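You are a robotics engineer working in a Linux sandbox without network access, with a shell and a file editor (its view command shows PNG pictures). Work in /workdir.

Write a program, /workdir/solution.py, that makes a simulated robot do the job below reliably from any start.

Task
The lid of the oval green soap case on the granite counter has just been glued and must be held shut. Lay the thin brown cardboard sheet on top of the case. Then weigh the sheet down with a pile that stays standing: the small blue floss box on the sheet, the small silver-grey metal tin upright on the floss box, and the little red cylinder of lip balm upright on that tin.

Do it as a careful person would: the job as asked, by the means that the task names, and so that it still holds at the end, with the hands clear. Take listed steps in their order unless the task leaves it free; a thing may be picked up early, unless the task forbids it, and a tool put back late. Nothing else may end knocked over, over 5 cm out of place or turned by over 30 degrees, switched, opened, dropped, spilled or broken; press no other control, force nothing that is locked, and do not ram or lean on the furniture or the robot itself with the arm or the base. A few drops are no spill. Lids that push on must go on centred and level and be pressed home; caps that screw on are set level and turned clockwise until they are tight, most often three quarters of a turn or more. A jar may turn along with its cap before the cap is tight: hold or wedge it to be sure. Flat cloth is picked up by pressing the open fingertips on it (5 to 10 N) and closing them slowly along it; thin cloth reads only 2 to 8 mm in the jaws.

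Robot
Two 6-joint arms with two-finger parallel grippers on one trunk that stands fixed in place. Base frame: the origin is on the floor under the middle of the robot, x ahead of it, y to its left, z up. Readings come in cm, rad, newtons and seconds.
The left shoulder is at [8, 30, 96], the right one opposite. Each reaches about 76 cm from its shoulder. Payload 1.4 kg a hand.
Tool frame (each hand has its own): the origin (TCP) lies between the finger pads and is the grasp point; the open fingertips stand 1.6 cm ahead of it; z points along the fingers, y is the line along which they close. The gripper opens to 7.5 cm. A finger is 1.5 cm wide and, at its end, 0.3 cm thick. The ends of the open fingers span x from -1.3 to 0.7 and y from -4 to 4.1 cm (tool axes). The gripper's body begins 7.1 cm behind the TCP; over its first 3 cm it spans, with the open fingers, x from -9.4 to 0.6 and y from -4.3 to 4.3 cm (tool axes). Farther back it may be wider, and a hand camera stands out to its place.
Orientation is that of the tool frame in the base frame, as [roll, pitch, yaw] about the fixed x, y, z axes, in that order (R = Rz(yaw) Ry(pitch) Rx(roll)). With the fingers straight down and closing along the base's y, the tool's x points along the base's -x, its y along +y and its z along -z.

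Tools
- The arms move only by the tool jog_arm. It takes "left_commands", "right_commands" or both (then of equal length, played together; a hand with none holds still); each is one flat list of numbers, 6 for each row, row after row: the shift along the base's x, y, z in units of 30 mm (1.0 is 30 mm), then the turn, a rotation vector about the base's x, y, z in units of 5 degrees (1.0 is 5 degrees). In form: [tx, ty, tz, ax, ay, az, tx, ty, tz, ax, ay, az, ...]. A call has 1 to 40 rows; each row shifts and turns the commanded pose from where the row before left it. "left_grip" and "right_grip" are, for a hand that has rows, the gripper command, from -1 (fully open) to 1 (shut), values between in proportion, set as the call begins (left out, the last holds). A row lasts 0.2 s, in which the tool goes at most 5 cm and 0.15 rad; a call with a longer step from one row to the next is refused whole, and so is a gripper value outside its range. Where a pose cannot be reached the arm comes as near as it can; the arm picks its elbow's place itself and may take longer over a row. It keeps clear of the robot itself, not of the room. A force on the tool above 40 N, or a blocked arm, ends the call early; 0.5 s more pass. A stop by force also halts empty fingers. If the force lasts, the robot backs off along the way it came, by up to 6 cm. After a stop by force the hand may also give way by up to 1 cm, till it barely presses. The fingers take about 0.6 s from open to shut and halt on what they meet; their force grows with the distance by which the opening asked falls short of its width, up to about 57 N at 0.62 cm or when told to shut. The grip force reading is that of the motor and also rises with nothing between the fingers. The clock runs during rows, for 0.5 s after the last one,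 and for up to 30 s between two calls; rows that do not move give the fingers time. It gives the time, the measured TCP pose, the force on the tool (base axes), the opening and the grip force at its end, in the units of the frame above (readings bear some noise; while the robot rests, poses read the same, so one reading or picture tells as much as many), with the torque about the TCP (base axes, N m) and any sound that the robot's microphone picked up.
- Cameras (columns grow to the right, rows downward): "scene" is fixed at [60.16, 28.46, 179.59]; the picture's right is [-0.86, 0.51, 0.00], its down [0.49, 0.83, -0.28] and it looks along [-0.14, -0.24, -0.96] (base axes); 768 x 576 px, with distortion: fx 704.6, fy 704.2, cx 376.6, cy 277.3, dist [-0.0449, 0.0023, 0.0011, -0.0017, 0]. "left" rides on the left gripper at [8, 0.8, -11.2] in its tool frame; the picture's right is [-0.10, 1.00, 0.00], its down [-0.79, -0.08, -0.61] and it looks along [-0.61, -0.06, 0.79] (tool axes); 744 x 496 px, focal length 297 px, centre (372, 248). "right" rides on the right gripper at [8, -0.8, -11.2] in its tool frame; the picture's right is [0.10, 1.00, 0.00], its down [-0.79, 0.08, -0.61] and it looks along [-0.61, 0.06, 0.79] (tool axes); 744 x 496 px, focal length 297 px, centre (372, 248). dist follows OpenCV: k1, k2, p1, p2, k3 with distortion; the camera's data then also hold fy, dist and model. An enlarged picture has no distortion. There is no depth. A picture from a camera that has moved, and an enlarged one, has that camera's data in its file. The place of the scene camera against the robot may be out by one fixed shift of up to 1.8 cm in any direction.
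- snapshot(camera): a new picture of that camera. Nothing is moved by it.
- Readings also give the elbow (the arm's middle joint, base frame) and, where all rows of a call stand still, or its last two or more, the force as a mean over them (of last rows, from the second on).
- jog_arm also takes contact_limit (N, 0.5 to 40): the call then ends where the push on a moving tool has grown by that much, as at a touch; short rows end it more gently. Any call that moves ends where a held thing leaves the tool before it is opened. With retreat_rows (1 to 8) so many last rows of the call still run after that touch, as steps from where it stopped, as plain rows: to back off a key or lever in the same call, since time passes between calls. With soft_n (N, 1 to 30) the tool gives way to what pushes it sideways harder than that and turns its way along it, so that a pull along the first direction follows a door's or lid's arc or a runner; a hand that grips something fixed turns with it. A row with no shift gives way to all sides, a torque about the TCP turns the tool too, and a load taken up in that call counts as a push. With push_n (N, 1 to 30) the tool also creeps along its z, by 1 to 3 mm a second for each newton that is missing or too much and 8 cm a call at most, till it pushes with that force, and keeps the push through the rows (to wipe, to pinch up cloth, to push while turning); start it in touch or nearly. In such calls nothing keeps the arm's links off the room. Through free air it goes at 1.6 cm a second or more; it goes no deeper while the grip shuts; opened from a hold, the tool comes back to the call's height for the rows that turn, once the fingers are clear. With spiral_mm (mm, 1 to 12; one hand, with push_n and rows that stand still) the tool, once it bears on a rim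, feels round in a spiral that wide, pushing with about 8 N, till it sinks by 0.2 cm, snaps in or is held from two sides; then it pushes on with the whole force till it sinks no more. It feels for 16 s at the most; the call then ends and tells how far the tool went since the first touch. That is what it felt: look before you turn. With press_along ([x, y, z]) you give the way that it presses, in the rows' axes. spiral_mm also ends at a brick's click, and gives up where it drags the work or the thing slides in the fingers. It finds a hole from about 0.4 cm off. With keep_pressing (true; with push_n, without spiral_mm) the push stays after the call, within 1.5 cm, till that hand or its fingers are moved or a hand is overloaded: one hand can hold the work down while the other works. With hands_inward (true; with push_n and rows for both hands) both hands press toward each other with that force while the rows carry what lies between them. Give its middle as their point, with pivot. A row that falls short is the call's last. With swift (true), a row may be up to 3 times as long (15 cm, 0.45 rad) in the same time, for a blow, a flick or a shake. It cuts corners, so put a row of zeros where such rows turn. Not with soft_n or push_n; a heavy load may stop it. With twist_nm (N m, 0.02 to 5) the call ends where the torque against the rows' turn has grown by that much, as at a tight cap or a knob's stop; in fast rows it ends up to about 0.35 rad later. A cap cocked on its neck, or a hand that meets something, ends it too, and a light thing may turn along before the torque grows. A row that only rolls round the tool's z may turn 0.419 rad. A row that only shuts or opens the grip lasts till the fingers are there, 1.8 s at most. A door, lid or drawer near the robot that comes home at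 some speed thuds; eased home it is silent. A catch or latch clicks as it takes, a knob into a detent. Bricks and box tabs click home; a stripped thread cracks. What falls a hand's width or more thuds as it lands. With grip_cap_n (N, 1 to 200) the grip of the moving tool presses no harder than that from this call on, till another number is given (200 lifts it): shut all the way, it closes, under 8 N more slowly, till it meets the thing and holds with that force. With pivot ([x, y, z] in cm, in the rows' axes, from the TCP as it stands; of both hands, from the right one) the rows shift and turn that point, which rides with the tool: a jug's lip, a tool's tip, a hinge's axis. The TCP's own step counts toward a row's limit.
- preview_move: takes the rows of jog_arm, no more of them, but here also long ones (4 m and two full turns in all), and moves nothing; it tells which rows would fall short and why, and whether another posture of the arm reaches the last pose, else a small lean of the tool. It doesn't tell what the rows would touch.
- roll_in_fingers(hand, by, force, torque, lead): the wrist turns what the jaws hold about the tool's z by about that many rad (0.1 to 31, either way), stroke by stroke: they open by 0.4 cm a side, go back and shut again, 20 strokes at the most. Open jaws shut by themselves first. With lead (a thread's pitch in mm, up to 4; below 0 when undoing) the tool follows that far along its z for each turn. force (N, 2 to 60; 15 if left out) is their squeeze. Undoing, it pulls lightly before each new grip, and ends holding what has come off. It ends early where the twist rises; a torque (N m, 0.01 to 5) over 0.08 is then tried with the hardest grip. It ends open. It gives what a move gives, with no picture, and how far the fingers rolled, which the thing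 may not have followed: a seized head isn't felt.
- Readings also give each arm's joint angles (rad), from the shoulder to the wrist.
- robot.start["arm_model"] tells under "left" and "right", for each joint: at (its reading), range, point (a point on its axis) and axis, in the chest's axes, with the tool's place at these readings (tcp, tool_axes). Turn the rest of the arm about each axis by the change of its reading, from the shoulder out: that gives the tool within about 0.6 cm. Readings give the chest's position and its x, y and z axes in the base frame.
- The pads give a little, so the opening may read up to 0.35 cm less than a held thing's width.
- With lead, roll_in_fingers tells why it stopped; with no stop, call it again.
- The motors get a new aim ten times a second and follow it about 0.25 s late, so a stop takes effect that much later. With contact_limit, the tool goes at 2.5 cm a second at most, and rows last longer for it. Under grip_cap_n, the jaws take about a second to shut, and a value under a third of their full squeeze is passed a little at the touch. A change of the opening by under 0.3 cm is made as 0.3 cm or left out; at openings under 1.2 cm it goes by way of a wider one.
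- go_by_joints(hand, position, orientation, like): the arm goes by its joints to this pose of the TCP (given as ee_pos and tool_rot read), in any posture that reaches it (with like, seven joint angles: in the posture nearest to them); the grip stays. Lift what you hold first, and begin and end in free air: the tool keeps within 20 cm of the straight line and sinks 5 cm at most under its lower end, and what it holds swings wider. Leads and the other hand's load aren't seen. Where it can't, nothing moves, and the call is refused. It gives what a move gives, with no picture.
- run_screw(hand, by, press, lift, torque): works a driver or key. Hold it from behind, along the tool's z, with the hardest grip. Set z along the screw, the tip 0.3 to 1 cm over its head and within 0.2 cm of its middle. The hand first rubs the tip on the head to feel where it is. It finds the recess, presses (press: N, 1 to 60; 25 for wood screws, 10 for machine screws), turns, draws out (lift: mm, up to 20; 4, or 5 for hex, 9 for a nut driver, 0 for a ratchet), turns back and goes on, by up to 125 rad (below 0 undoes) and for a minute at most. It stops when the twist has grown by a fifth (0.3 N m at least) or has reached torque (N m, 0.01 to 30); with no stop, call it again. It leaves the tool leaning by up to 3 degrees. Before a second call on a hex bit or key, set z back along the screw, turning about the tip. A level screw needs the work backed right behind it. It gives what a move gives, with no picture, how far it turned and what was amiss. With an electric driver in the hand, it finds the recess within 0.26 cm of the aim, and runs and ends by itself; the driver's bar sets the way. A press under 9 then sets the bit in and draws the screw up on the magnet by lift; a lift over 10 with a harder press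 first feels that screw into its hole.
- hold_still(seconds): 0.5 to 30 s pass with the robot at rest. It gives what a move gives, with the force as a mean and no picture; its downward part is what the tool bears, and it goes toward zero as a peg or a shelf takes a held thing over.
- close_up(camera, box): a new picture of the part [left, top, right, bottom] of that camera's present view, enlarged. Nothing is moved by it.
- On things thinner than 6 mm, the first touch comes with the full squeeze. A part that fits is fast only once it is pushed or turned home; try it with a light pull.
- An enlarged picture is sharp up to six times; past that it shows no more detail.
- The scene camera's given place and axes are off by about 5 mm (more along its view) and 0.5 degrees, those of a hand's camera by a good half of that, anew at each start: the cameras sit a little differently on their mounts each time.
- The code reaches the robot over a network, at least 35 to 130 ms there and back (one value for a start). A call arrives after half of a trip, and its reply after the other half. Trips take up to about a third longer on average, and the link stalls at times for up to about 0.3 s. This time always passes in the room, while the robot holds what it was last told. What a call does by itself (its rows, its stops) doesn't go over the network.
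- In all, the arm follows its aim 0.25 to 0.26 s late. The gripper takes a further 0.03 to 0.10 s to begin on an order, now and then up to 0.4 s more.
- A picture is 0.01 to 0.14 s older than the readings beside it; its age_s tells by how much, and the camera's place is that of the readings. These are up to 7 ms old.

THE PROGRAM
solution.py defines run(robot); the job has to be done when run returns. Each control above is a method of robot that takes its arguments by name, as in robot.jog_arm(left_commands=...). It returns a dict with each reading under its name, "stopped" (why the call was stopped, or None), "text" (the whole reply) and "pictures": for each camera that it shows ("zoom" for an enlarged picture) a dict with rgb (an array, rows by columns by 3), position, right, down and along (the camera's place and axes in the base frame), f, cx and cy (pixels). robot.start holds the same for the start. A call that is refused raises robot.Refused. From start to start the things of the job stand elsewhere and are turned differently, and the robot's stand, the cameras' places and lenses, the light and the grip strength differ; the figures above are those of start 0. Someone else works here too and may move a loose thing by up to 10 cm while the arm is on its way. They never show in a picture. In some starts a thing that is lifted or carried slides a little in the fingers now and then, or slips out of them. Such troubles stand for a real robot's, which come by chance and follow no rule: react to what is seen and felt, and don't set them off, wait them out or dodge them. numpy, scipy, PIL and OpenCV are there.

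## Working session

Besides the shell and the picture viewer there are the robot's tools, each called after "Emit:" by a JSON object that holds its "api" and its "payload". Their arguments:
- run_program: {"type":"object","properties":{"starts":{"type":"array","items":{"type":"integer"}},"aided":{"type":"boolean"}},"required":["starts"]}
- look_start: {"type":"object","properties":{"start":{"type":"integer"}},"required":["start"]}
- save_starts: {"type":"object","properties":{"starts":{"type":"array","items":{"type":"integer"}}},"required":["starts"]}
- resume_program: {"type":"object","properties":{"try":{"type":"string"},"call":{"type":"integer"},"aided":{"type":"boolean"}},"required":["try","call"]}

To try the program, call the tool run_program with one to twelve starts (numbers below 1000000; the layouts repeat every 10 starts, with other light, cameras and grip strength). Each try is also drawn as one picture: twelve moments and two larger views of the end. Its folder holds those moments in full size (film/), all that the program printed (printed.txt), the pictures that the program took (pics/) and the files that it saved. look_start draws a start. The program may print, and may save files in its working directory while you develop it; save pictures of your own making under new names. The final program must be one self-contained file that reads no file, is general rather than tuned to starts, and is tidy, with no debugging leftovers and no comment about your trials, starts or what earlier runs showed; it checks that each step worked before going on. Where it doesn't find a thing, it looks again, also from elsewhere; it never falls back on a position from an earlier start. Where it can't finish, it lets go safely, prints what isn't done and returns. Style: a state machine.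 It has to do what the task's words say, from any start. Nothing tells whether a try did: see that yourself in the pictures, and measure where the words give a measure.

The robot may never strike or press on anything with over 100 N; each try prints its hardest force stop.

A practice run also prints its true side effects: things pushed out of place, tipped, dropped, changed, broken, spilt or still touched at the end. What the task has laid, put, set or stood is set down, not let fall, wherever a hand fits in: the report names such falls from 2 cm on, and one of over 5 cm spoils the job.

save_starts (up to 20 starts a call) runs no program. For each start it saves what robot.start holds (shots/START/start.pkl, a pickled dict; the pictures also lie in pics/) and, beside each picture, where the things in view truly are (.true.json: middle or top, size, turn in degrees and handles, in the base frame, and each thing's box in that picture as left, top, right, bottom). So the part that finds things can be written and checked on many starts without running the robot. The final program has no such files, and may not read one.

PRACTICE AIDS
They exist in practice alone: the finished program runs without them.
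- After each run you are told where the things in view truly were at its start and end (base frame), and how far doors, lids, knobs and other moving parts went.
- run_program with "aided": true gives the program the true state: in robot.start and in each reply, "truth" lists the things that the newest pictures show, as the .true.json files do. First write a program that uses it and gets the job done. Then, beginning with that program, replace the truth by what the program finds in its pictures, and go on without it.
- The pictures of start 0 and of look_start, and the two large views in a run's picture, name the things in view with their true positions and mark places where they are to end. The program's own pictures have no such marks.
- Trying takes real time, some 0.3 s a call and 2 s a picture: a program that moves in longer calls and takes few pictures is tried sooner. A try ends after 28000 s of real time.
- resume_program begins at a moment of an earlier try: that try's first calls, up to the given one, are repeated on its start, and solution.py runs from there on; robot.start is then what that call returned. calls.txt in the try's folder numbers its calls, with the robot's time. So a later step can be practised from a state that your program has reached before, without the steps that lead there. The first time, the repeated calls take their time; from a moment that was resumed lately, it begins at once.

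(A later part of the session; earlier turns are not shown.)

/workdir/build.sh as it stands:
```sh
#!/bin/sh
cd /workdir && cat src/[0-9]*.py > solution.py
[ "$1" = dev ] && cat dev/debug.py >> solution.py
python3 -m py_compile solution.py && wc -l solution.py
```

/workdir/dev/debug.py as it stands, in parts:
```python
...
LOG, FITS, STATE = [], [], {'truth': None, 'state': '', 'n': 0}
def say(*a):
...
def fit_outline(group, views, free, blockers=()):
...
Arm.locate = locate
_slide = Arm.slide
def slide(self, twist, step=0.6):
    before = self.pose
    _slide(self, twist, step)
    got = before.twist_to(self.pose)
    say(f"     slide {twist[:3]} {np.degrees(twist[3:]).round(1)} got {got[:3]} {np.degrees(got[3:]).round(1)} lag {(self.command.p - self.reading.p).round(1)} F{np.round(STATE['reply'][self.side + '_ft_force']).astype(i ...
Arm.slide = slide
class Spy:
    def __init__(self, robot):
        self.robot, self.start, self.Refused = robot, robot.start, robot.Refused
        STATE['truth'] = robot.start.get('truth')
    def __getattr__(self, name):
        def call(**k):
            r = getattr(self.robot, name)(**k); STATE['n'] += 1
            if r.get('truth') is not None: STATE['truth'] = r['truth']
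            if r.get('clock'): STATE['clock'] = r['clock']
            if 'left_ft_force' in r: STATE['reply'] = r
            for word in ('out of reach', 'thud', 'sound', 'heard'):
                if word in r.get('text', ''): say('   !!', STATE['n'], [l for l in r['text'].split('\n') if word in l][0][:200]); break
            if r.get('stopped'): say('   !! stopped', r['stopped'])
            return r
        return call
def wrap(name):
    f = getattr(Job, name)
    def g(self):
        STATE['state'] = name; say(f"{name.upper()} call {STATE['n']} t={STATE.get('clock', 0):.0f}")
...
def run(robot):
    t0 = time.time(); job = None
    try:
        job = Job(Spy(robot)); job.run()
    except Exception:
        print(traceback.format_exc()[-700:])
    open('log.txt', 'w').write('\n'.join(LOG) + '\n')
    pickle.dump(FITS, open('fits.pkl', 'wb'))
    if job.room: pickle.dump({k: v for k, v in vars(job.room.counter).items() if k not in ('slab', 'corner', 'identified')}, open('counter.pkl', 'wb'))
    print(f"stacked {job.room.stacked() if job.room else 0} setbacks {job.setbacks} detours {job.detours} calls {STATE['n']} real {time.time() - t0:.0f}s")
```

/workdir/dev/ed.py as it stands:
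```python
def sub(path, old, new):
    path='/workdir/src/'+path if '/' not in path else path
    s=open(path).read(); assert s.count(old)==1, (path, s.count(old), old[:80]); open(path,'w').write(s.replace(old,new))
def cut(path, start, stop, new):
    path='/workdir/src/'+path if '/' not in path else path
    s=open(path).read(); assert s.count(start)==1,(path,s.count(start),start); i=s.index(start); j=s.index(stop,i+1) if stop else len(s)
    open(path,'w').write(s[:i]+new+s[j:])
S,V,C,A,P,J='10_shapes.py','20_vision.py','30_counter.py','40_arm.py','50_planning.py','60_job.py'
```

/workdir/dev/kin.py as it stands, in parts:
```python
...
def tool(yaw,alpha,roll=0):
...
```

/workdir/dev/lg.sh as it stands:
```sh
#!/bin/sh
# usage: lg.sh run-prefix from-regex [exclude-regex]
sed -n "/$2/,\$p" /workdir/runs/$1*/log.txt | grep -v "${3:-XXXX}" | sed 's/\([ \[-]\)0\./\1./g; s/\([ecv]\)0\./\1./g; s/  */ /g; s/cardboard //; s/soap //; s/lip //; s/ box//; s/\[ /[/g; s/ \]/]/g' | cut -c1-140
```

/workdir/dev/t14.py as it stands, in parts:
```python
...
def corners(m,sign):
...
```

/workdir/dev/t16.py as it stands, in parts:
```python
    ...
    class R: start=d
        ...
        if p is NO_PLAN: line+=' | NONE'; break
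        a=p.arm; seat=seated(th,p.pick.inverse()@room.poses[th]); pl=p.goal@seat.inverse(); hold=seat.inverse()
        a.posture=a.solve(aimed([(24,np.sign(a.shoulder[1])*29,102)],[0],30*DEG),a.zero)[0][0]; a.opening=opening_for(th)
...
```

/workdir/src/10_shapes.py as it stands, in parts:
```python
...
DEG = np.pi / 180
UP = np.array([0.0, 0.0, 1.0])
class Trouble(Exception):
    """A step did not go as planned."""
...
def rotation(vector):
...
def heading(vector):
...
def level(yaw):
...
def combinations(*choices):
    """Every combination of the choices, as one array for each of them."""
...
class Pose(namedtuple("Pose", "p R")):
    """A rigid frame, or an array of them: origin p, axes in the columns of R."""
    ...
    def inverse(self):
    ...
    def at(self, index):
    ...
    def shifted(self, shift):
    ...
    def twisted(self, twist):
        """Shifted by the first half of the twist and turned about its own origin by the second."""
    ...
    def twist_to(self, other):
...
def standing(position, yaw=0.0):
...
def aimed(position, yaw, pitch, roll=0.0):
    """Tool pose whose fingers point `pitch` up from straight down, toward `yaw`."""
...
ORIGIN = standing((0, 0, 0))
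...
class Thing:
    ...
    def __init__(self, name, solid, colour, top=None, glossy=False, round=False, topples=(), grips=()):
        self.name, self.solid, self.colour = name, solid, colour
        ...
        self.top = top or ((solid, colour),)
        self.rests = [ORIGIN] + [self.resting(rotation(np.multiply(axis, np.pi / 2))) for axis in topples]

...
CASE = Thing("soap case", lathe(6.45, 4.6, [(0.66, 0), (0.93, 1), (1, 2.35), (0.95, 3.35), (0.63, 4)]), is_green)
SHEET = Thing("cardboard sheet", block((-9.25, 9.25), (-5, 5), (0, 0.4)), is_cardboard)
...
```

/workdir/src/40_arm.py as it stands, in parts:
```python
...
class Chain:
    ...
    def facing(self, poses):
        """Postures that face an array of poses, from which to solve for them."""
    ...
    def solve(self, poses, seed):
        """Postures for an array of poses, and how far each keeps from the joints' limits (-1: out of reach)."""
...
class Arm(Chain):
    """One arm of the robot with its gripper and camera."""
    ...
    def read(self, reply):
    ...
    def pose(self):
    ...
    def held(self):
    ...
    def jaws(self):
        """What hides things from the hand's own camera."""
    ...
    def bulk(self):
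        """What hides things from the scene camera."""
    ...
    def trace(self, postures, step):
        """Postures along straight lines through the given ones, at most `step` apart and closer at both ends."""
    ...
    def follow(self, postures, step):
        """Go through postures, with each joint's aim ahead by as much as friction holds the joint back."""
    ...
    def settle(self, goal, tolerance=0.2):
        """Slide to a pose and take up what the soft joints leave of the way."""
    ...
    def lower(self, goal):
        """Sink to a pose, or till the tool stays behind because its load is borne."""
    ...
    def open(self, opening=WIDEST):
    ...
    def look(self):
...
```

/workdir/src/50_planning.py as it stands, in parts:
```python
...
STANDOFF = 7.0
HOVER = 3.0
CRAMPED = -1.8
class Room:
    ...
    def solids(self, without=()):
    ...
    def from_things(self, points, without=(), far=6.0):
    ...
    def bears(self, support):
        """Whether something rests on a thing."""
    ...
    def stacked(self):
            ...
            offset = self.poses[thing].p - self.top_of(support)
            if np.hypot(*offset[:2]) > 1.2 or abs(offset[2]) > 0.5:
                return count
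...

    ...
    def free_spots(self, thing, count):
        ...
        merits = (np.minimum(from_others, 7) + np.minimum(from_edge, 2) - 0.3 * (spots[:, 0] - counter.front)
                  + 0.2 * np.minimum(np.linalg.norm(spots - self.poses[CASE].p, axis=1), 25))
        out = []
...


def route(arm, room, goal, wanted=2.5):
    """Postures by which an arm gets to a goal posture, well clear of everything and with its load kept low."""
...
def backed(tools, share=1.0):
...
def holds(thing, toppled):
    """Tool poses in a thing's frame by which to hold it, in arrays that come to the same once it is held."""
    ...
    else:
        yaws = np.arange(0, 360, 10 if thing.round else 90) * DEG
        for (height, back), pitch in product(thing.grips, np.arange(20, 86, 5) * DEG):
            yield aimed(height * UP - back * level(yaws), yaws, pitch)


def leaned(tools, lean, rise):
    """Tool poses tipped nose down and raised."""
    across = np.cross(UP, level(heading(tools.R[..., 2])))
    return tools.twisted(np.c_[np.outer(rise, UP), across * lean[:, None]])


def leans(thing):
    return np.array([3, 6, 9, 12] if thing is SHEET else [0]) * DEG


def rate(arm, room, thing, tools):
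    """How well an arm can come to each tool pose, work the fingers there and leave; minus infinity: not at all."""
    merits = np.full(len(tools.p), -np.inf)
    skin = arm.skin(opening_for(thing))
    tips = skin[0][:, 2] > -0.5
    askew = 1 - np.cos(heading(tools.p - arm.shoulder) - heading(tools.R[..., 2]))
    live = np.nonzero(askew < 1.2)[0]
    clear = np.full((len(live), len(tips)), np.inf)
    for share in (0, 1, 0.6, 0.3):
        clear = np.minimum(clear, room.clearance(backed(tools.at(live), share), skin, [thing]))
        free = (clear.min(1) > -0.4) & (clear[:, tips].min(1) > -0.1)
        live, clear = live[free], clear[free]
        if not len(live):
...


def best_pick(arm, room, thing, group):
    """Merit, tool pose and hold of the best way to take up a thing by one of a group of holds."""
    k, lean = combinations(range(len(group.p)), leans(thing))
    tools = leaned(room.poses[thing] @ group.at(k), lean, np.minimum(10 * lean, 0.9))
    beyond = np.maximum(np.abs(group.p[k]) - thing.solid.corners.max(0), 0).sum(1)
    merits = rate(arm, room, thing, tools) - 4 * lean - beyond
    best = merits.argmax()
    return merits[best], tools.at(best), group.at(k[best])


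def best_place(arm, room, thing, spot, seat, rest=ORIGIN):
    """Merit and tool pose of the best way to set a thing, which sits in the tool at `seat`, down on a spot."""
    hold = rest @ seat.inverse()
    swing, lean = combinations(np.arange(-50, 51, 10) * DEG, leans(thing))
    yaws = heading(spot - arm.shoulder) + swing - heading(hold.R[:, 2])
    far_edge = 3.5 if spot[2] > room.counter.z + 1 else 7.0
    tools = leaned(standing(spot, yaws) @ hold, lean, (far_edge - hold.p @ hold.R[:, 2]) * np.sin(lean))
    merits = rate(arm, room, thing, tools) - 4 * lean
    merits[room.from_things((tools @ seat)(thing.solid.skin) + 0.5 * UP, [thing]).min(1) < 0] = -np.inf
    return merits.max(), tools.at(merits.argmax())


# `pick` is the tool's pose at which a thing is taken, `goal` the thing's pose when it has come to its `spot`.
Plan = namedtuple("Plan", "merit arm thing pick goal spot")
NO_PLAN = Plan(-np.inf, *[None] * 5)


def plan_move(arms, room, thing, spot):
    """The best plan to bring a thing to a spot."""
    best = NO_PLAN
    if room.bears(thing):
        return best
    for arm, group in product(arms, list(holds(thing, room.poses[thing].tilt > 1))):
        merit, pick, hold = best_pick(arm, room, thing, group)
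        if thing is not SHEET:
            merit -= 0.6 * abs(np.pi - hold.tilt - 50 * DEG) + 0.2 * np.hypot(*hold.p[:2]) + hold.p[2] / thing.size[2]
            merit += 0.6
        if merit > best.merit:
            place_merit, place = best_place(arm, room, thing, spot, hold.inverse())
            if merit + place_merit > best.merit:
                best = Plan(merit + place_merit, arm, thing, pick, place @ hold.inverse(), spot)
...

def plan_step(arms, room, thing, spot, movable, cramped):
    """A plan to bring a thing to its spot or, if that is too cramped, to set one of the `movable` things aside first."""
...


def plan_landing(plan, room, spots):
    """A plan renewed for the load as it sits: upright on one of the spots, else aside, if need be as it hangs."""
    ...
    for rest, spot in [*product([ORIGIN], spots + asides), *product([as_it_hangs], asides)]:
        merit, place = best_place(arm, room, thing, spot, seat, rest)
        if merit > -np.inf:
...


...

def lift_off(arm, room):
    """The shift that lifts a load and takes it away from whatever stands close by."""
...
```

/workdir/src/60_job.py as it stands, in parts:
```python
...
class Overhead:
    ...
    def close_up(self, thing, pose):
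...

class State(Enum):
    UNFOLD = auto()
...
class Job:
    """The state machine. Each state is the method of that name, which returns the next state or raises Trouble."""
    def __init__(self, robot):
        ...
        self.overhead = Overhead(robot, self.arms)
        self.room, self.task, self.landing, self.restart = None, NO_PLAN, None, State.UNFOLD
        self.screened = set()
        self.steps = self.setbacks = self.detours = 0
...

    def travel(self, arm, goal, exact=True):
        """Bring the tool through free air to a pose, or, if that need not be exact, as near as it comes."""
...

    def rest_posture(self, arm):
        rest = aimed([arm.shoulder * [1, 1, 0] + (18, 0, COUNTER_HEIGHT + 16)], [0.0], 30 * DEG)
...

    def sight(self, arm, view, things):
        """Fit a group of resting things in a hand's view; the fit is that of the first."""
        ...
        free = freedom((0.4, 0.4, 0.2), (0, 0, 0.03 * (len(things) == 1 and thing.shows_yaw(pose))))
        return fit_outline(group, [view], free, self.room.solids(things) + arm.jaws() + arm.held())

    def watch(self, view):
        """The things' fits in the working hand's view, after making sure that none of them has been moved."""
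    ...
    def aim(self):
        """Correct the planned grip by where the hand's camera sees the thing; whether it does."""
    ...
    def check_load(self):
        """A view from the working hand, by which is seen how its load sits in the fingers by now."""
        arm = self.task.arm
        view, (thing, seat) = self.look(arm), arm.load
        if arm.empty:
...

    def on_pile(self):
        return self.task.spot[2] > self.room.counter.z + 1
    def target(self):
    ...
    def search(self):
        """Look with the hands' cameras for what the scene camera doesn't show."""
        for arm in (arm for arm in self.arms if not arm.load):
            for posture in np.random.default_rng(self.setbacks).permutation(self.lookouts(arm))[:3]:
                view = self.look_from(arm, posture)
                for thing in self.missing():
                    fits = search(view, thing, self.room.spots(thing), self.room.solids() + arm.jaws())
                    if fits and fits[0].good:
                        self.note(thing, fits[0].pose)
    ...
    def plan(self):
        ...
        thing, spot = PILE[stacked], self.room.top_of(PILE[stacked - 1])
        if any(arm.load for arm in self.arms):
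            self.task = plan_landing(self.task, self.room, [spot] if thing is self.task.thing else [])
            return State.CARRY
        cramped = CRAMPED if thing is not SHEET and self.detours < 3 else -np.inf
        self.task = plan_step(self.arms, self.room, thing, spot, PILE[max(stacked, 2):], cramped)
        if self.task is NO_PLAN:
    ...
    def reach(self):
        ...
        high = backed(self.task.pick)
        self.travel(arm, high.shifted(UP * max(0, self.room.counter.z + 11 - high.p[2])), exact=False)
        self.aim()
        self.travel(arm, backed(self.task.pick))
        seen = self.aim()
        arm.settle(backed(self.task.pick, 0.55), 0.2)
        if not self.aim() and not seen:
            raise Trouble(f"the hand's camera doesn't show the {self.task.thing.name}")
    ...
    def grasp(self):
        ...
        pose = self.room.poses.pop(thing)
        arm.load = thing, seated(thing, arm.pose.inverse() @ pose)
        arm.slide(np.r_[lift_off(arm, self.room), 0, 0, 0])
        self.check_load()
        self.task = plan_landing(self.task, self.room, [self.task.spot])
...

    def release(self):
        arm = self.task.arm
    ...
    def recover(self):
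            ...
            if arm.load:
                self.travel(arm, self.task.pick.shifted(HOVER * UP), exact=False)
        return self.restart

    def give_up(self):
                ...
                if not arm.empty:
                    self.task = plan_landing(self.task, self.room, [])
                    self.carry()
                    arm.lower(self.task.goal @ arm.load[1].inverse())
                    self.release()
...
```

```bash
cd /workdir && python3 - <<'EOF'
exec(open('/workdir/dev/ed.py').read())
sub(S,'''        self.rests = [ORIGIN] +''','''        self.flip = Pose(self.size[2] * UP, rotation([np.pi, 0, 0]))
        self.rests = [ORIGIN] +''')
sub(P,"HOVER = 3.0","HOVER = 3.5")
sub(P,'''            if np.hypot(*offset[:2]) > 1.2 or abs(offset[2]) > 0.5:''','''            if np.hypot(*offset[:2]) > min(1.6, support.size[0] / 4) or abs(offset[2]) > 0.5:''')
sub(P,'''                  + 0.2 * np.minimum(np.linalg.norm(spots - self.poses[CASE].p, axis=1), 25))''',
'''                  + 0.2 * np.minimum(np.linalg.norm(spots - self.poses.get(CASE, ORIGIN).p, axis=1), 25))''')
cut(P,'''        yaws = np.arange(0, 360, 10 if thing.round''','def rate(','''        yaws = np.arange(0, 360, 10 if thing.round else 90) * DEG
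        pitches = np.arange(60, 101, 5) if toppled else np.arange(20, 86, 5)
        ends = (ORIGIN, thing.flip) if toppled else (ORIGIN,)
        for (height, back), pitch, end in product(thing.grips, pitches * DEG, ends):
            back = max(back, 2.3 - thing.size[0] / 2) if toppled else back
            yield end @ aimed(height * UP - back * level(yaws), yaws, pitch)


def seated(thing, seat):
    """How a thing sits in the tool once the fingers have shut on it: in their middle, a flat one square to them.

    Of its two ends, the one that is easier to set down counts as its foot.
    """
    axis = seat.R[:, 2]
    if thing is SHEET:
        seat = ORIGIN.twisted(np.r_[0, 0, 0, np.cross(axis, (0, np.sign(axis[1]), 0))]) @ seat
    elif axis @ (1, 0, 0.5) > 0:
        seat = seat @ thing.flip
    return seat.shifted((0, -seat(thing.solid.middle)[1], 0))


def leaned(poses, yaws, lean, rise):
    """Poses tipped down toward `yaws` and raised."""
    return poses.twisted(np.c_[np.outer(rise, UP), np.cross(UP, level(yaws)) * lean[:, None]])


''')
sub(P,'''    askew = 1 - np.cos(heading(tools.p - arm.shoulder) - heading(tools.R[..., 2]))
''','''    ahead = tools.R[..., 2] + tools.R[..., 0] * tools.R[:, 2, 2:]
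    askew = 1 - np.cos(heading(tools.p - arm.shoulder) - heading(ahead))
''')
cut(P,'def best_pick(','def plan_step(','''def best_pick(arm, room, thing, group):
    """Merit and tool pose of the best way to take up a thing by one of a group of holds, and how it will sit."""
    k, lean = combinations(range(len(group.p)), np.array([3, 6, 9, 12] if thing is SHEET else [0]) * DEG)
    tools = room.poses[thing] @ group.at(k)
    tools = leaned(tools, heading(tools.R[..., 2]), lean, np.minimum(10 * lean, 0.9))
    beyond = np.maximum(np.abs(group.p[k]) - thing.solid.corners.max(0), 0).sum(1)
    merits = rate(arm, room, thing, tools) - 4 * lean - beyond
    best = merits.argmax()
    return merits[best], tools.at(best), seated(thing, group.at(k[best]).inverse())


def best_place(arm, room, thing, spot, seat, rest=ORIGIN):
    """Merit and pose of the best way for a thing, which sits in the tool at `seat`, to touch down on a spot."""
    if thing is SHEET:
        leans, edge, price = (3, 6, 9, 12), 3.5 if spot[2] > room.counter.z + 1 else 7.0, 4
    else:
        leans, edge, price = (0, -5, 5, -10, 10), thing.size[0] / 2, 8
    swing, lean = combinations(np.arange(-50, 51, 10) * DEG, np.array(leans) * DEG)
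    yaws = heading(spot - arm.shoulder) + swing
    goals = standing(spot, yaws - heading((rest @ seat.inverse()).R[:, 2]))
    goals = leaned(goals, yaws, lean, edge * np.abs(np.sin(lean))) @ rest
    merits = rate(arm, room, thing, goals @ seat.inverse()) - price * np.abs(lean)
    merits[room.from_things(goals(thing.solid.skin) + 0.5 * UP, [thing]).min(1) < 0] = -np.inf
    return merits.max(), goals.at(merits.argmax())


# A thing is taken with the tool at `pick`, sits in it at `seat`, and touches down on its `spot` in the pose `goal`.
Plan = namedtuple("Plan", "merit arm thing pick seat goal spot")
NO_PLAN = Plan(-np.inf, *[None] * 6)


def plan_move(arms, room, thing, spot):
    """The best plan to bring a thing to a spot."""
    best = NO_PLAN
    if room.bears(thing):
        return best
    for arm, group in product(arms, list(holds(thing, room.poses[thing].tilt > 1))):
        merit, pick, seat = best_pick(arm, room, thing, group)
        if thing is not SHEET:
            hold = seat.inverse()
            merit -= 0.6 * abs(130 * DEG - hold.tilt) + 0.2 * np.hypot(*hold.p[:2]) + hold.p[2] / thing.size[2] - 0.6
        if merit > best.merit:
            place_merit, goal = best_place(arm, room, thing, spot, seat)
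            if merit + place_merit > best.merit:
                best = Plan(merit + place_merit, arm, thing, pick, seat, goal, spot)
    return best


''')
cut(P,'''        merit, place = best_place(arm, room, thing, spot, seat, rest)''','def lift_off(','''        merit, goal = best_place(arm, room, thing, spot, seat, rest)
        if merit > -np.inf:
            return plan._replace(seat=seat, goal=goal, spot=spot)
    raise Trouble(f"there is no place for the {thing.name}")


''')

cut(J,'    def travel(self','    def rest_posture(','''    def way_to(self, arm, goal, exact=True):
        """Postures that bring the tool through free air to a pose, or, if that need not be exact, near it."""
        postures, slack = arm.solve(goal.at(None), arm.facing(goal.at(None)))
        if exact and slack[0] < 0:
            raise Trouble(f"the {arm.side} arm can't reach there")
        return route(arm, self.room, postures[0])

    def haul(self, goal):
        """Take the load to a tool pose, with a look after each short leg. Stop early if it has slid."""
        arm, seat = self.task.arm, self.task.arm.load[1]
        way = arm.trace(self.way_to(arm, goal, exact=False), 1.0)
        for leg in np.array_split(way[1:], 1 + len(way) // 13):
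            arm.follow(np.r_[[arm.posture], leg], 1.5)
            self.watch(self.check_load())
            if slid(seat, arm.load[1], 0.5):
                return False
        return True

''')
sub(J,'''class State(Enum):''','''def slid(seat, other, tolerance):
    change = seat.twist_to(other)
    return np.linalg.norm(change[:3]) > tolerance or np.linalg.norm(change[3:]) > 6 * DEG


class State(Enum):''')
sub(J,'''        return fit_outline(group, [view], free, self.room.solids(things) + arm.jaws() + arm.held())
''','''        return fit_outline(group, [view], free, self.blockers(arm, view, things) + arm.held())
''')
sub(J,'''    def sight(self''','''    def blockers(self, arm, view, things=()):
        """What may hide things from a hand's camera."""
        counter = self.room.counter
        edge = [(counter.slab, counter.corner)] if view.pose.p[2] < counter.z + 0.5 else []
        return self.room.solids(things) + arm.jaws() + edge

    def sight(self''')
cut(J,'''        view, (thing, seat) = self.look(arm), arm.load''','    def on_pile(','''        view, (thing, seat), tool = self.look(arm), arm.load, arm.pose
        if arm.empty:
            raise Trouble(f"the {thing.name} is not in the fingers")
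        if thing is SHEET:
            blockers = [part for other in self.arms for part in other.bulk()]
            fit = fit_load(self.overhead.close_up(thing, tool @ seat), thing, tool, seat, blockers)
        else:
            fit = fit_load(view, thing, tool, seat, self.blockers(arm, view))
        if fit.good:
            arm.load = thing, tool.inverse() @ fit.pose
        return view

''')
sub(J,"self.room.solids() + arm.jaws())\n                    if fits","self.blockers(arm, view))\n                    if fits")
sub(J,'''        self.travel(arm, high.shifted(UP * max(0, self.room.counter.z + 11 - high.p[2])), exact=False)
        self.aim()
        self.travel(arm, backed(self.task.pick))
        seen = self.aim()
        arm.settle(backed(self.task.pick, 0.55), 0.2)
''','''        high = high.shifted(UP * max(0, self.room.counter.z + 11 - high.p[2]))
        arm.follow(self.way_to(arm, high, exact=False), 2.5)
        self.aim()
        arm.follow(self.way_to(arm, backed(self.task.pick)), 2.0)
        seen = self.aim()
        arm.settle(backed(self.task.pick, 0.55), 0.25)
''')
cut(J,'''        arm.slide(np.r_[lift_off(arm, self.room), 0, 0, 0])''','    def release(self','''        arm.settle(arm.pose.shifted(lift_off(arm, self.room)), 0.6)
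        self.check_load()
        return State.CARRY

    def carry(self):
        """Bring the load, as it sits in the fingers by now, over its spot."""
        self.task = plan_landing(self.task, self.room, [self.task.spot])
        arrived = self.haul((self.task.goal @ self.task.seat.inverse()).shifted(HOVER * UP))
        return State.ALIGN if arrived else State.CARRY

    def align(self):
        """Bring the load level and close over its spot."""
        arm = self.task.arm
        for height in (1.6, 1.0, 1.0, 1.0, 1.0):
            self.landing = self.target()
            if slid(self.task.seat, arm.load[1], 2.0):
                return State.CARRY
            miss = arm.pose.twist_to(self.landing)
            if np.hypot(*miss[:2]) < 0.3 and np.hypot(*miss[3:5]) < 2.5 * DEG and miss[2] > -1.9:
                break
            arm.settle(self.landing.shifted(height * UP), 0.25)
        return State.SET_DOWN

    def set_down(self):
        """Lower the load till it is seen to touch."""
        arm = self.task.arm
        for _ in range(3):
            arm.lower(self.landing)
            self.landing = self.target()
            miss = arm.pose.twist_to(self.landing)
            if np.hypot(*miss[:2]) > 0.8 or np.hypot(*miss[3:5]) > 8 * DEG:
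                break
            if miss[2] > -0.35:
                return State.RELEASE
        raise Trouble(f"the {self.task.thing.name} has not come down on its spot")

''')
sub(J,'''            self.task = plan_landing(self.task, self.room, [spot] if thing is self.task.thing else [])
            return State.CARRY''','''            self.task = self.task._replace(spot=spot if thing is self.task.thing else self.source)
            return State.CARRY''')
sub(J,'''        arm.load = thing, seated(thing, arm.pose.inverse() @ pose)
''','''        arm.load = thing, seated(thing, arm.pose.inverse() @ pose)
        self.source = pose(thing.solid.middle) * [1, 1, 0] + self.room.counter.z * UP
''')
sub(J,'''        self.room, self.task, self.landing, self.restart = None, NO_PLAN, None, State.UNFOLD
''','''        self.room = self.source = self.landing = None
        self.task, self.restart = NO_PLAN, State.UNFOLD
''')
sub(J,'''        for arm in (arm for arm in self.arms if not arm.load):
''','''        if any(arm.load for arm in self.arms):
            self.task = self.task._replace(spot=self.source)
            return State.CARRY
        for arm in self.arms:
''')
sub(J,'''        """Look with the hands' cameras for what the scene camera doesn't show."""''','''        """Put back any load, and look with the hands' cameras for what the scene camera doesn't show."""''')
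sub(J,'''                self.travel(arm, self.task.pick.shifted(HOVER * UP), exact=False)
''','''                self.haul(self.task.pick.shifted(HOVER * UP))
''')
sub(J,'''                    self.task = plan_landing(self.task, self.room, [])
                    self.carry()
''','''                    self.task = self.task._replace(spot=self.source)
                    self.carry()
''')
# debug additions
D='/workdir/dev/debug.py'
cut(D,'_slide = Arm.slide','class Spy','''_slide = Arm.slide
def slide(self, twist, step=0.6):
    before = self.pose
    _slide(self, twist, step)
    got = before.twist_to(self.pose)
    say(f"     slide {twist[:3]} {np.degrees(twist[3:]).round(1)} got {got[:3]} {np.degrees(got[3:]).round(1)} F{np.round(STATE['reply'][self.side + '_ft_force']).astype(int)}")
Arm.slide = slide
JOINTS = []
_jog = Arm.jog
def jog(self, aims, **k):
    before, load = self.posture, self.load
    try: _jog(self, aims, **k)
    except Trouble:
        say(f"   !! at {self.pose.p} opening {self.opening} over counter {self.pose.p[2] - STATE['job'].room.counter.z:.1f}"); raise
    JOINTS.append((self.side, STATE['state'], load and load[0].name, before, aims[-1], self.lead, self.posture))
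Arm.jog = jog
_load = fit_load
def fit_load(view, thing, tool, seat, blockers):
    n, m = len(LOG), len(FITS); f = _load(view, thing, tool, seat, blockers); del LOG[n:]; del FITS[m + 1:]
    FITS[m]['fit'] = (tuple(f.pose), *f[1:]); tw = (tool @ seat).twist_to(f.pose); t = [t for t in view.truth or [] if t['name'] == {'tin': 'small tin'}.get(thing.name, thing.name)]
    arm = STATE['job'].task.arm
    say(f"   load#{m} t={STATE['clock']:.0f} at {tool.p.round(1)} d{tw[:3].round(1)} r{np.degrees(np.linalg.norm(tw[3:])):.0f} e{f.edge:.2f} c{f.colour:.2f}{'' if f.good else ' BAD'} tilt {np.degrees(f.pose.tilt):.0f} w{arm.opening} g{STATE['reply'][arm.side + '_gripper_force']}", f"true {t[0]['tilt']} {(f.pose(thing.solid.middle) - t[0]['centre']).round(1)}" if t else '')
    return f
SPENT = {}
''')
sub(D,"            r = getattr(self.robot, name)(**k); STATE['n'] += 1\n","            t0 = time.time(); r = getattr(self.robot, name)(**k); STATE['n'] += 1; key = name + k.get('camera', '')[:1]; SPENT[key] = SPENT.get(key, np.zeros(2)) + (1, time.time() - t0)\n")
sub(D,"job = Job(Spy(robot)); job.run()","job = STATE['job'] = Job(Spy(robot)); job.run()")
sub(D,"    pickle.dump(FITS, open('fits.pkl', 'wb'))\n","    pickle.dump(FITS, open('fits.pkl', 'wb')); pickle.dump(JOINTS, open('joints.pkl', 'wb'))\n")
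sub(D,"    open('log.txt', 'w')","    say({k: v.round().tolist() for k, v in SPENT.items()}); open('log.txt', 'w')")
s=open('/workdir/dev/t16.py').read()
s=s.replace("seat=seated(th,p.pick.inverse()@room.poses[th]); pl","seat=seated(th,p.pick.inverse()@room.poses[th]); pl")
open('/workdir/dev/t16.py','w').write(s)
EOF
./build.sh dev && python3 dev/t16.py 0 1 3 8 9
```

```text
1785 solution.py
0: |  r -1.7 [ 7.5 -5. ] y0 p78 > y53 p87 6s |  l -1.5 [2.3 1.2] y0 p65 > y-30 p65 2s |  l -0.4 [4.2 0. ] y-8 p70 > y-30 p70 4s |  r -0.4 [3.6 0. ] y30 p70 > y23 p70 5s
1: |  r -1.7 [ 7.5 -5. ] y20 p78 > y55 p87 5s | ASIDE tin l -0.3 [4.2 0. ] y-37 p50 > y-27 p50 59s |  l -1.6 [2.3 0. ] y94 p50 > y-19 p50 1s |  l -0.1 [4.2 0. ] y-27 p55 > y-19 p55 4s |  l -0.3 [3.6 0. ] y20 p60 > y-19 p60 3s
3: |  r -1.8 [ 7.5 -5. ] y10 p78 > y56 p87 4s |  l -0.9 [2.3 0. ] y41 p60 > y-27 p60 4s |  l -0.9 [4.2 0. ] y4 p60 > y-27 p60 3s |  r -0.4 [3.6 0. ] y30 p75 > y26 p75 5s
8: |  l -1.6 [ 7.5 -5. ] y0 p78 > y6 p87 5s |  l -0.7 [2.3 0. ] y-21 p55 > y-24 p55 4s |  l -0.2 [4.2 0. ] y24 p55 > y-24 p55 2s |  l -0.3 [3.6 0. ] y-20 p65 > y-24 p65 4s
9: |  r -1.6 [ 7.5 -5. ] y0 p78 > y42 p87 6s | ASIDE floss box l -2.0 [2.3 1.2] y-10 p85 > y6 p85 29s |  r -0.9 [2.3 0. ] y6 p65 > y22 p65 6s |  r -0.7 [4.2 0. ] y26 p80 > y22 p80 5s |  r -0.5 [3.6 0. ] y30 p80 > y22 p80 6s
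```

Emit:
{"api": "run_program", "payload": {"starts": [8,3,0,2], "aided": true}}

```text
start 8: the program ran to its end; ended at 369 s after 253 calls; force stops 0; side effects: none; picture: runs/013_start8/film.png
truly, at the start (base frame, cm): cardboard sheet middle [50.5, 13.2, 86.2], turned -90.0 degrees; soap box middle [62.9, 4.6, 88.0], turned -95.0 degrees; floss box middle [51.2, 34.3, 87.5], turned -21.0 degrees; small tin middle [61.1, 40.1, 89.5], turned -26.0 degrees; lip balm middle [54.0, 24.1, 89.0], turned -90.0 degrees; body lotion bottle middle [55.0, 51.0, 93.3], turned -40.0 degrees; body lotion pump middle [54.7, 50.6, 103.0], slid to -0.0 (shut 0.0, open 1.3); hand wash bottle middle [62.5, 51.2, 91.8], turned -10.0 degrees; hand wash pump middle [62.4, 50.9, 100.0], slid to -0.0 (shut 0.0, open 1.3); lid middle [69.5, -50.2, 77.7], turned -100.0 degrees; soap tub middle [73.5, 48.6, 89.0], turned -90.0 degrees; round soap cake middle [73.5, 48.6, 90.5], turned -90.0 degrees; stand mirror glass middle [61.5, -42.5, 58.5], turned to 0.0 degrees (shut -30.0, open 45.0); wooden box middle [51.5, -53.2, 55.0], turned -87.0 degrees; cleaning alcohol bottle middle [69.5, -50.2, 64.4], turned -100.0 degrees
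truly, at the end (base frame, cm): cardboard sheet middle [63.2, 4.4, 90.2], turned -57.0 degrees; soap box middle [62.9, 4.6, 88.0], turned -95.0 degrees; floss box middle [63.8, 4.1, 91.9], turned -35.0 degrees; small tin middle [64.2, 3.8, 96.9], turned -58.0 degrees; lip balm middle [64.2, 3.7, 103.4], turned -95.0 degrees; body lotion pump middle [54.7, 50.6, 103.0], slid to -0.0 (shut 0.0, open 1.3); body lotion bottle middle [55.0, 51.0, 93.3], turned -40.0 degrees; hand wash pump middle [62.4, 50.9, 100.0], slid to -0.0 (shut 0.0, open 1.3); hand wash bottle middle [62.5, 51.2, 91.8], turned -10.0 degrees
truly, parts that move: body lotion pump slides from 0 (shut) to 13 (open) mm: -0 at the start, -0 to -0 on the way, -0 at the end; hand wash pump slides from 0 (shut) to 13 (open) mm: -0 at the start, -0 to -0 on the way, -0 at the end; stand mirror glass turns from -30 (shut) to 45 (open) degrees: 0 at the start, 0 to 0 on the way, 0 at the end; washbasin tap turns from 0 (shut) to 120 (open) degrees: 0 at the start, 0 to 0 on the way, 0 at the end
stacked 5 setbacks 0 detours 0 calls 253 real 651s

start 3: the program ran to its end; ended at 420 s after 285 calls; force stops 0; side effects: none; picture: runs/013_start3/film.png
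truly, at the start (base frame, cm): cardboard sheet middle [45.5, 8.2, 86.2], turned -90.0 degrees; soap box middle [66.1, -0.1, 88.0], turned 157.0 degrees; floss box middle [45.7, 36.5, 87.5], turned 131.0 degrees; small tin middle [56.6, 35.6, 89.5], turned 64.0 degrees; lip balm middle [49.0, 19.1, 89.0], turned -90.0 degrees; body lotion bottle middle [50.0, 46.0, 93.3], turned -40.0 degrees; body lotion pump middle [49.7, 45.6, 103.0], slid to -0.0 (shut 0.0, open 1.3); hand wash bottle middle [57.5, 46.2, 91.8], turned -10.0 degrees; hand wash pump middle [57.4, 45.9, 100.0], slid to -0.0 (shut 0.0, open 1.3); soap tub middle [68.5, 43.6, 89.0], turned -90.0 degrees; round soap cake middle [68.5, 43.6, 90.5], turned -90.0 degrees; lid middle [64.5, -55.2, 77.7], turned -100.0 degrees; stand mirror glass middle [56.5, -47.5, 58.5], turned to 0.0 degrees (shut -30.0, open 45.0); washbasin tap middle [75.7, 43.0, 107.1], turned to 0.0 degrees (shut 0.0, open 120.0); cleaning alcohol bottle middle [64.5, -55.2, 64.4], turned -100.0 degrees; stand mirror middle [56.3, -47.5, 54.3], turned -82.0 degrees
truly, at the end (base frame, cm): cardboard sheet middle [66.6, -0.3, 90.2], turned -65.0 degrees; soap box middle [66.1, -0.1, 88.0], turned 157.0 degrees; floss box middle [66.0, 0.4, 91.9], turned 66.0 degrees; small tin middle [66.8, 0.0, 96.9], turned 40.0 degrees; lip balm middle [67.0, 0.1, 103.4], turned -95.0 degrees; body lotion pump middle [49.7, 45.6, 103.0], slid to -0.0 (shut 0.0, open 1.3); body lotion bottle middle [50.0, 46.0, 93.3], turned -40.0 degrees; hand wash pump middle [57.4, 45.9, 100.0], slid to -0.0 (shut 0.0, open 1.3); hand wash bottle middle [57.5, 46.2, 91.8], turned -10.0 degrees
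truly, parts that move: body lotion pump slides from 0 (shut) to 13 (open) mm: -0 at the start, -0 to -0 on the way, -0 at the end; hand wash pump slides from 0 (shut) to 13 (open) mm: -0 at the start, -0 to -0 on the way, -0 at the end; stand mirror glass turns from -30 (shut) to 45 (open) degrees: 0 at the start, 0 to 0 on the way, 0 at the end; washbasin tap turns from 0 (shut) to 120 (open) degrees: 0 at the start, 0 to 0 on the way, 0 at the end
stacked 5 setbacks 0 detours 0 calls 285 real 729s

start 0: the program ran to its end; ended at 397 s after 279 calls; force stops 0; side effects: none; picture: runs/013_start0/film.png
truly, at the start (base frame, cm): cardboard sheet middle [55.5, 3.2, 86.2], turned -90.0 degrees; soap box middle [65.8, -4.8, 88.0], turned -94.0 degrees; floss box middle [58.0, 32.0, 87.5], turned -90.0 degrees; small tin middle [57.5, 24.7, 89.5], turned -158.0 degrees; lip balm middle [59.0, 14.1, 89.0], turned -90.0 degrees; body lotion bottle middle [60.0, 41.0, 93.3], turned -40.0 degrees; body lotion pump middle [59.7, 40.6, 103.0], slid to -0.0 (shut 0.0, open 1.3)
truly, at the end (base frame, cm): cardboard sheet middle [66.5, -5.2, 90.2], turned -49.0 degrees; soap box middle [65.8, -4.8, 88.0], turned -94.0 degrees; floss box middle [66.5, -5.0, 91.9], turned -121.0 degrees; small tin middle [66.9, -5.2, 96.9], turned -178.0 degrees; lip balm middle [67.2, -5.1, 103.4], turned -99.0 degrees; body lotion pump middle [59.7, 40.6, 103.0], slid to -0.0 (shut 0.0, open 1.3); body lotion bottle middle [60.0, 41.0, 93.3], turned -40.0 degrees
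truly, parts that move: body lotion pump slides from 0 (shut) to 13 (open) mm: -0 at the start, -0 to -0 on the way, -0 at the end; hand wash pump slides from 0 (shut) to 13 (open) mm: -0 at the start, -0 to -0 on the way, -0 at the end; washbasin tap turns from 0 (shut) to 120 (open) degrees: 0 at the start, 0 to 0 on the way, 0 at the end
stacked 5 setbacks 0 detours 0 calls 279 real 716s

start 2: the program ran to its end; ended at 377 s after 254 calls; force stops 0; side effects: none; picture: runs/013_start2/film.png
truly, at the start (base frame, cm): cardboard sheet middle [45.5, 3.2, 86.2], turned -90.0 degrees; soap box middle [60.3, -3.1, 88.0], turned 6.0 degrees; floss box middle [49.0, 31.4, 87.5], turned 2.0 degrees; small tin middle [46.7, 23.4, 89.5], turned 58.0 degrees; lip balm middle [49.0, 14.1, 89.0], turned -90.0 degrees; body lotion bottle middle [50.0, 41.0, 93.3], turned -40.0 degrees; body lotion pump middle [49.7, 40.6, 103.0], slid to -0.0 (shut 0.0, open 1.3); hand wash bottle middle [57.5, 41.2, 91.8], turned -10.0 degrees; hand wash pump middle [57.4, 40.9, 100.0], slid to -0.0 (shut 0.0, open 1.3); soap tub middle [68.5, 38.6, 89.0], turned -90.0 degrees; round soap cake middle [68.5, 38.6, 90.5], turned -90.0 degrees; lid middle [64.5, -60.2, 77.7], turned -100.0 degrees; stand mirror glass middle [56.5, -52.5, 58.5], turned to 0.0 degrees (shut -30.0, open 45.0)
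truly, at the end (base frame, cm): cardboard sheet middle [60.5, -3.0, 90.2], turned -33.0 degrees; soap box middle [60.3, -3.1, 88.0], turned 6.0 degrees; floss box middle [60.8, -3.2, 91.9], turned -29.0 degrees; small tin middle [60.9, -3.4, 96.9], turned 73.0 degrees; lip balm middle [61.4, -3.2, 103.4], turned -92.0 degrees; body lotion pump middle [49.7, 40.6, 103.0], slid to -0.0 (shut 0.0, open 1.3); body lotion bottle middle [50.0, 41.0, 93.3], turned -40.0 degrees; hand wash pump middle [57.4, 40.9, 100.0], slid to -0.0 (shut 0.0, open 1.3); hand wash bottle middle [57.5, 41.2, 91.8], turned -10.0 degrees
truly, parts that move: body lotion pump slides from 0 (shut) to 13 (open) mm: -0 at the start, -0 to -0 on the way, -0 at the end; hand wash pump slides from 0 (shut) to 13 (open) mm: -0 at the start, -0 to -0 on the way, -0 at the end; stand mirror glass turns from -30 (shut) to 45 (open) degrees: 0 at the start, 0 to 0 on the way, 0 at the end; washbasin tap turns from 0 (shut) to 120 (open) degrees: 0 at the start, 0 to 0 on the way, 0 at the end
stacked 5 setbacks 0 detours 0 calls 254 real 681s
```

```bash
cd /workdir && cp -r src src_013 && sh dev/lg.sh 013_start8 '^PLAN' 'fit#\|locate' | cut -c1-135 | tail -95; for s in 3 0 2; do tail -1 runs/013_start$s/log.txt; done
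```

```text
 load#163 t=147 at [61.3 -4.8 88.8] d[.1 -.2 .] r0 e.94 c.99 tilt 2 w0.36 g16.3 true 1 [-1.8 -.1 -1.4]
RELEASE call 93 t=147
 slide [-3.28 -6.18 .25] [. . .] got [-3.54 -6.4 -1.82] [-.2 3. -.4] F[4 0 -2]
SURVEY call 97 t=154
PLAN call 103 t=160
 floss left merit -.68 yaw -21 pitch 55 spot [61.37 4.34 88.65] grip [. . 2.3]
REACH call 103 t=160
 slide [2.22 -1.04 -1.77] [-.1 .2 .3] got [2. -1.09 -1.75] [-.3 .3 .] F[-5 0 1]
 slide [3.1 -1.3 -2.13] [.1 -.1 .5] got [3.18 -1.41 -1.91] [.2 -.5 .5] F[-3 0 2]
 slide [-.08 .11 -.23] [-.1 .4 .] got [-.1 .24 -.27] [-.2 .5 .3] F[-1 -1 2]
GRASP call 115 t=180
 slide [. . 2.] [. . .] got [-.31 -.13 1.23] [-.3 1.3 -.1] F[1 0 -3]
 slide [.31 .13 .77] [.3 -1.3 .1] got [.45 .16 1.06] [.3 -1.9 .4] F[1 1 -2]
 load#222 t=188 at [49.8 34.3 88.7] d[-.1 . .1] r1 e.74 c.99 tilt 1 w6.17 g14.7 true 0 [-1.7 .1 -1.6]
 opening 6.17
CARRY call 121 t=188
 load#223 t=192 at [51. 32. 95.9] d[. -. -.1] r2 e.75 c.97 tilt 3 w6.17 g14.8 true 2 [-1.8 -.2 -1.7]
 load#232 t=196 at [55. 22.7 95.6] d[. -. -.] r0 e.91 c.98 tilt 2 w6.17 g14.7 true 1 [-1.6 -.2 -1.6]
 load#241 t=200 at [59.3 13.3 95.5] d[. -. .] r0 e.89 c.98 tilt 2 w6.17 g14.3 true 1 [-1.7 -.2 -1.6]
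 load#250 t=203 at [61.6 4.3 94.3] d[-. . .] r1 e.91 c.98 tilt 3 w6.17 g14.5 true 1 [-1.6 -.1 -1.5]
ALIGN call 133 t=203
 load#259 t=203 at [61.6 4.3 94.3] d[. -. .] r1 e.92 c.98 tilt 4 w6.17 g14.5 true 1 [-1.6 -.1 -1.5]
 slide [-.07 -.19 -1.88] [1.9 3.1 .1] got [-.09 -.23 -1.67] [1.5 2.6 -.1] F[-6 3 -1]
 load#269 t=206 at [61.7 4.1 92.6] d[.1 -.1 .] r1 e.91 c.99 tilt 1 w6.17 g15.1 true 2 [-1.6 -.2 -1.5]
SET_DOWN call 138 t=206
 slide [-.09 .06 -1.21] [.5 .7 .1] got [-.27 .02 -1.13] [.7 1. -.1] F[1 0 2]
 slide [.07 .04 -.54] [.1 .1 .1] got [.22 .12 -.33] [-.2 -.4 .2] F[0 0 2]
 slide [-. -. -.34] [. . -.] got [.2 -.13 -.03] [-.3 -.7 .] F[2 -1 2]
 slide [-. . -.32] [. . -.] got [.13 -.07 -.07] [-.2 -.4 -.1] F[-1 1 2]
 slide [-. . -.28] [. . .] got [.13 -.08 -.] [-.2 -.5 -.] F[2 -1 3]
 load#279 t=216 at [62.2 3.9 91.] d[. -. -.] r0 e.89 c1.00 tilt 3 w6.17 g14.6 true 1 [-1.6 -.1 -1.5]
RELEASE call 145 t=216
 slide [-4.58 3.16 4.24] [. . .] got [-5.03 3.3 2.3] [1.1 3.1 .3] F[5 -3 1]
SURVEY call 149 t=223
PLAN call 154 t=228
 tin left merit -.21 yaw 10 pitch 55 spot [61.98 3.96 91.65] grip [. . 4.2]
REACH call 154 t=228
 slide [2.42 .51 -1.85] [.2 .3 .1] got [2.25 .49 -1.88] [.2 .3 -.2] F[-4 -1 0]
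 slide [3.49 .48 -2.22] [. -.1 .2] got [3.4 .58 -2.13] [. .2 .4] F[-4 0 0]
GRASP call 165 t=246
 slide [.07 -.38 .02] [-. -.3 -.3] got [.15 -.32 .09] [.1 -.5 -.2] F[1 0 0]
 slide [. . 2.] [. . .] got [-.46 -.06 .31] [-.4 2.2 .] F[0 0 -2]
 slide [.46 .06 1.69] [.4 -2.2 -.] got [.64 .04 2.05] [.3 -2.3 .1] F[2 0 -3]
 load#337 t=256 at [59.8 40. 90.9] d[-. -. .1] r1 e.70 c.86 tilt 1 w4.72 g12.7 true 1 [-1.7 -. -1.5]
 opening 4.72
CARRY call 172 t=256
 load#338 t=261 at [55.4 35.7 95.6] d[. . .] r0 e.76 c.78 tilt 0 w4.72 g13.1 true 1 [-1.7 -.1 -1.7]
 load#348 t=265 at [53.5 26.8 98.5] d[-.1 . -.] r0 e.65 c.82 tilt 1 w4.72 g13.0 true 2 [-1.8 -.1 -1.6]
 load#358 t=269 at [55.2 19.2 100.6] d[-.1 -. -.] r0 e.75 c.82 tilt 1 w4.71 g14.9 true 1 [-1.8 -.2 -1.7]
 load#368 t=274 at [60.3 11.8 100.5] d[. . .] r0 e.75 c.87 tilt 1 w4.71 g14.8 true 1 [-1.8 -.1 -1.7]
 load#378 t=278 at [62.2 4. 99.3] d[. . .] r0 e.75 c.91 tilt 1 w4.71 g14.7 true 1 [-1.8 -.1 -1.7]
ALIGN call 187 t=278
 load#388 t=278 at [62.2 4. 99.3] d[. -. .] r0 e.76 c.91 tilt 1 w4.71 g14.7 true 1 [-1.8 -. -1.7]
 slide [.08 -.21 -1.73] [.7 1.1 -.3] got [-.04 -.38 -1.78] [.6 .9 -.7] F[-2 2 0]
 load#399 t=283 at [62.3 3.6 97.4] d[. -. .] r0 e.61 c.91 tilt 0 w4.71 g14.7 true 1 [-1.7 -.1 -1.6]
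SET_DOWN call 192 t=283
 slide [.02 .12 -1.08] [. -.1 .1] got [.1 .26 -1.27] [.4 .1 .2] F[5 -2 1]
 slide [-. -. -.32] [-. -. -.] got [.17 -.06 -.04] [-.3 -.8 -.] F[7 -4 2]
 slide [-. -. -.3] [-. . .] got [.06 -.03 -.01] [-.1 -.2 .] F[7 -3 2]
 slide [-. . -.29] [. . .] got [.12 -.06 -.04] [-.2 -.5 -.] F[6 -3 3]
 load#410 t=290 at [62.8 3.7 96.] d[-.1 .1 -.] r0 e.55 c.88 tilt 1 w4.71 g15.5 true 0 [-1.8 .2 -1.6]
RELEASE call 198 t=290
 slide [-5.16 2.37 4.09] [. . .] got [-5.28 2.33 3.8] [.3 .8 -.1] F[5 -3 1]
SURVEY call 202 t=298
PLAN call 206 t=303
 balm left merit -.33 yaw -20 pitch 65 spot [62.5 3.63 98.65] grip [. . 3.6]
REACH call 206 t=303
 slide [2.39 -.99 -1.16] [-. -.1 .1] got [2.16 -1.04 -1.17] [. .1 .1] F[-3 2 0]
 slide [3.49 -1.24 -1.61] [-. -.2 -.] got [3.49 -1.2 -1.43] [-.1 -.7 -.1] F[-3 1 2]
GRASP call 217 t=322
 slide [. . 2.] [. . .] got [-.24 .07 1.17] [-. 1.1 -.] F[0 0 -5]
 slide [.24 -.07 .83] [. -1.1 .] got [.17 -.11 .85] [-. -.6 -.1] F[0 1 -3]
 load#467 t=330 at [52.4 24. 90.] d[-.2 . .1] r1 e.77 c.89 tilt 1 w3.08 g13.6 true 1 [-1.7 -.2 -1.7]
 opening 3.08
CARRY call 223 t=330
 load#468 t=334 at [54. 17. 97.5] d[. -. -.] r1 e.89 c.90 tilt 0 w3.08 g13.0 true 0 [-1.8 -.2 -1.6]
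 load#478 t=338 at [57.2 10. 104.1] d[-.1 .1 -.] r1 e.79 c.91 tilt 0 w3.08 g13.9 true 1 [-1.8 -.1 -1.8]
 load#488 t=342 at [62.8 3.5 106.] d[. -. .] r0 e.90 c.90 tilt 1 w3.08 g13.2 true 1 [-1.8 -.2 -1.7]
ALIGN call 232 t=342
 load#498 t=342 at [62.8 3.5 106.] d[. -. -.] r0 e.93 c.91 tilt 1 w3.08 g13.2 true 1 [-1.8 -.2 -1.7]
 slide [-.09 .09 -1.92] [.4 .4 -.2] got [-.11 .15 -2.98] [.9 1.5 -.4] F[1 0 0]
 slide [.02 -.06 1.06] [-.5 -1.1 .2] got [.18 -.21 1.52] [-.7 -1.6 .1] F[-2 1 -2]
 slide [-.16 .16 -.46] [.2 .5 .2] got [-.25 .44 -.94] [.5 .8 .5] F[7 -3 1]
 slide [.09 -.28 .48] [-.3 -.3 -.4] got [-.1 -.42 1.47] [-.7 -.7 -.4] F[-5 3 -3]
 slide [.19 .14 -.99] [.4 .4 .] got [.21 .26 -.96] [.5 .2 -.2] F[0 -1 2]
 load#509 t=352 at [62.9 3.7 104.] d[-. . -.] r0 e.81 c.91 tilt 0 w3.08 g13.6 true 1 [-1.7 .1 -1.7]
 load#520 t=352 at [62.9 3.7 104.] d[-. . -.] r0 e.83 c.91 tilt 1 w3.08 g13.6 true 1 [-1.7 .1 -1.7]
SET_DOWN call 243 t=352
 slide [-.12 .13 -.81] [-.3 -.1 .1] got [-.2 .03 -1.26] [-. .7 -.1] F[7 -4 2]
 load#531 t=356 at [62.8 3.8 102.7] d[.1 -.1 .1] r1 e.72 c.92 tilt 2 w3.08 g13.6 true 0 [-1.5 . -1.5]
RELEASE call 246 t=356
 slide [-5.8 2.71 2.82] [. . .] got [-5.85 2.62 2.8] [-.1 -.1 .] F[4 -3 2]
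SURVEY call 250 t=364
PLAN call 253 t=369
{'jog_arm': [105.0, 425.0], 'snapshotl': [45.0, 35.0], 'snapshotr': [18.0, 14.0], 'snapshots': [52.0, 76.0], 'close_ups': [33.0, 31.0]}
{'jog_arm': [122.0, 460.0], 'snapshotl': [35.0, 26.0], 'snapshotr': [34.0, 25.0], 'snapshots': [58.0, 94.0], 'close_ups': [36.0, 36.0]}
{'jog_arm': [118.0, 464.0], 'snapshotl': [35.0, 31.0], 'snapshotr': [34.0, 27.0], 'snapshots': [58.0, 83.0], 'close_ups': [34.0, 34.0]}
{'jog_arm': [107.0, 430.0], 'snapshotl': [32.0, 27.0], 'snapshotr': [30.0, 25.0], 'snapshots': [51.0, 85.0], 'close_ups': [34.0, 37.0]}
```

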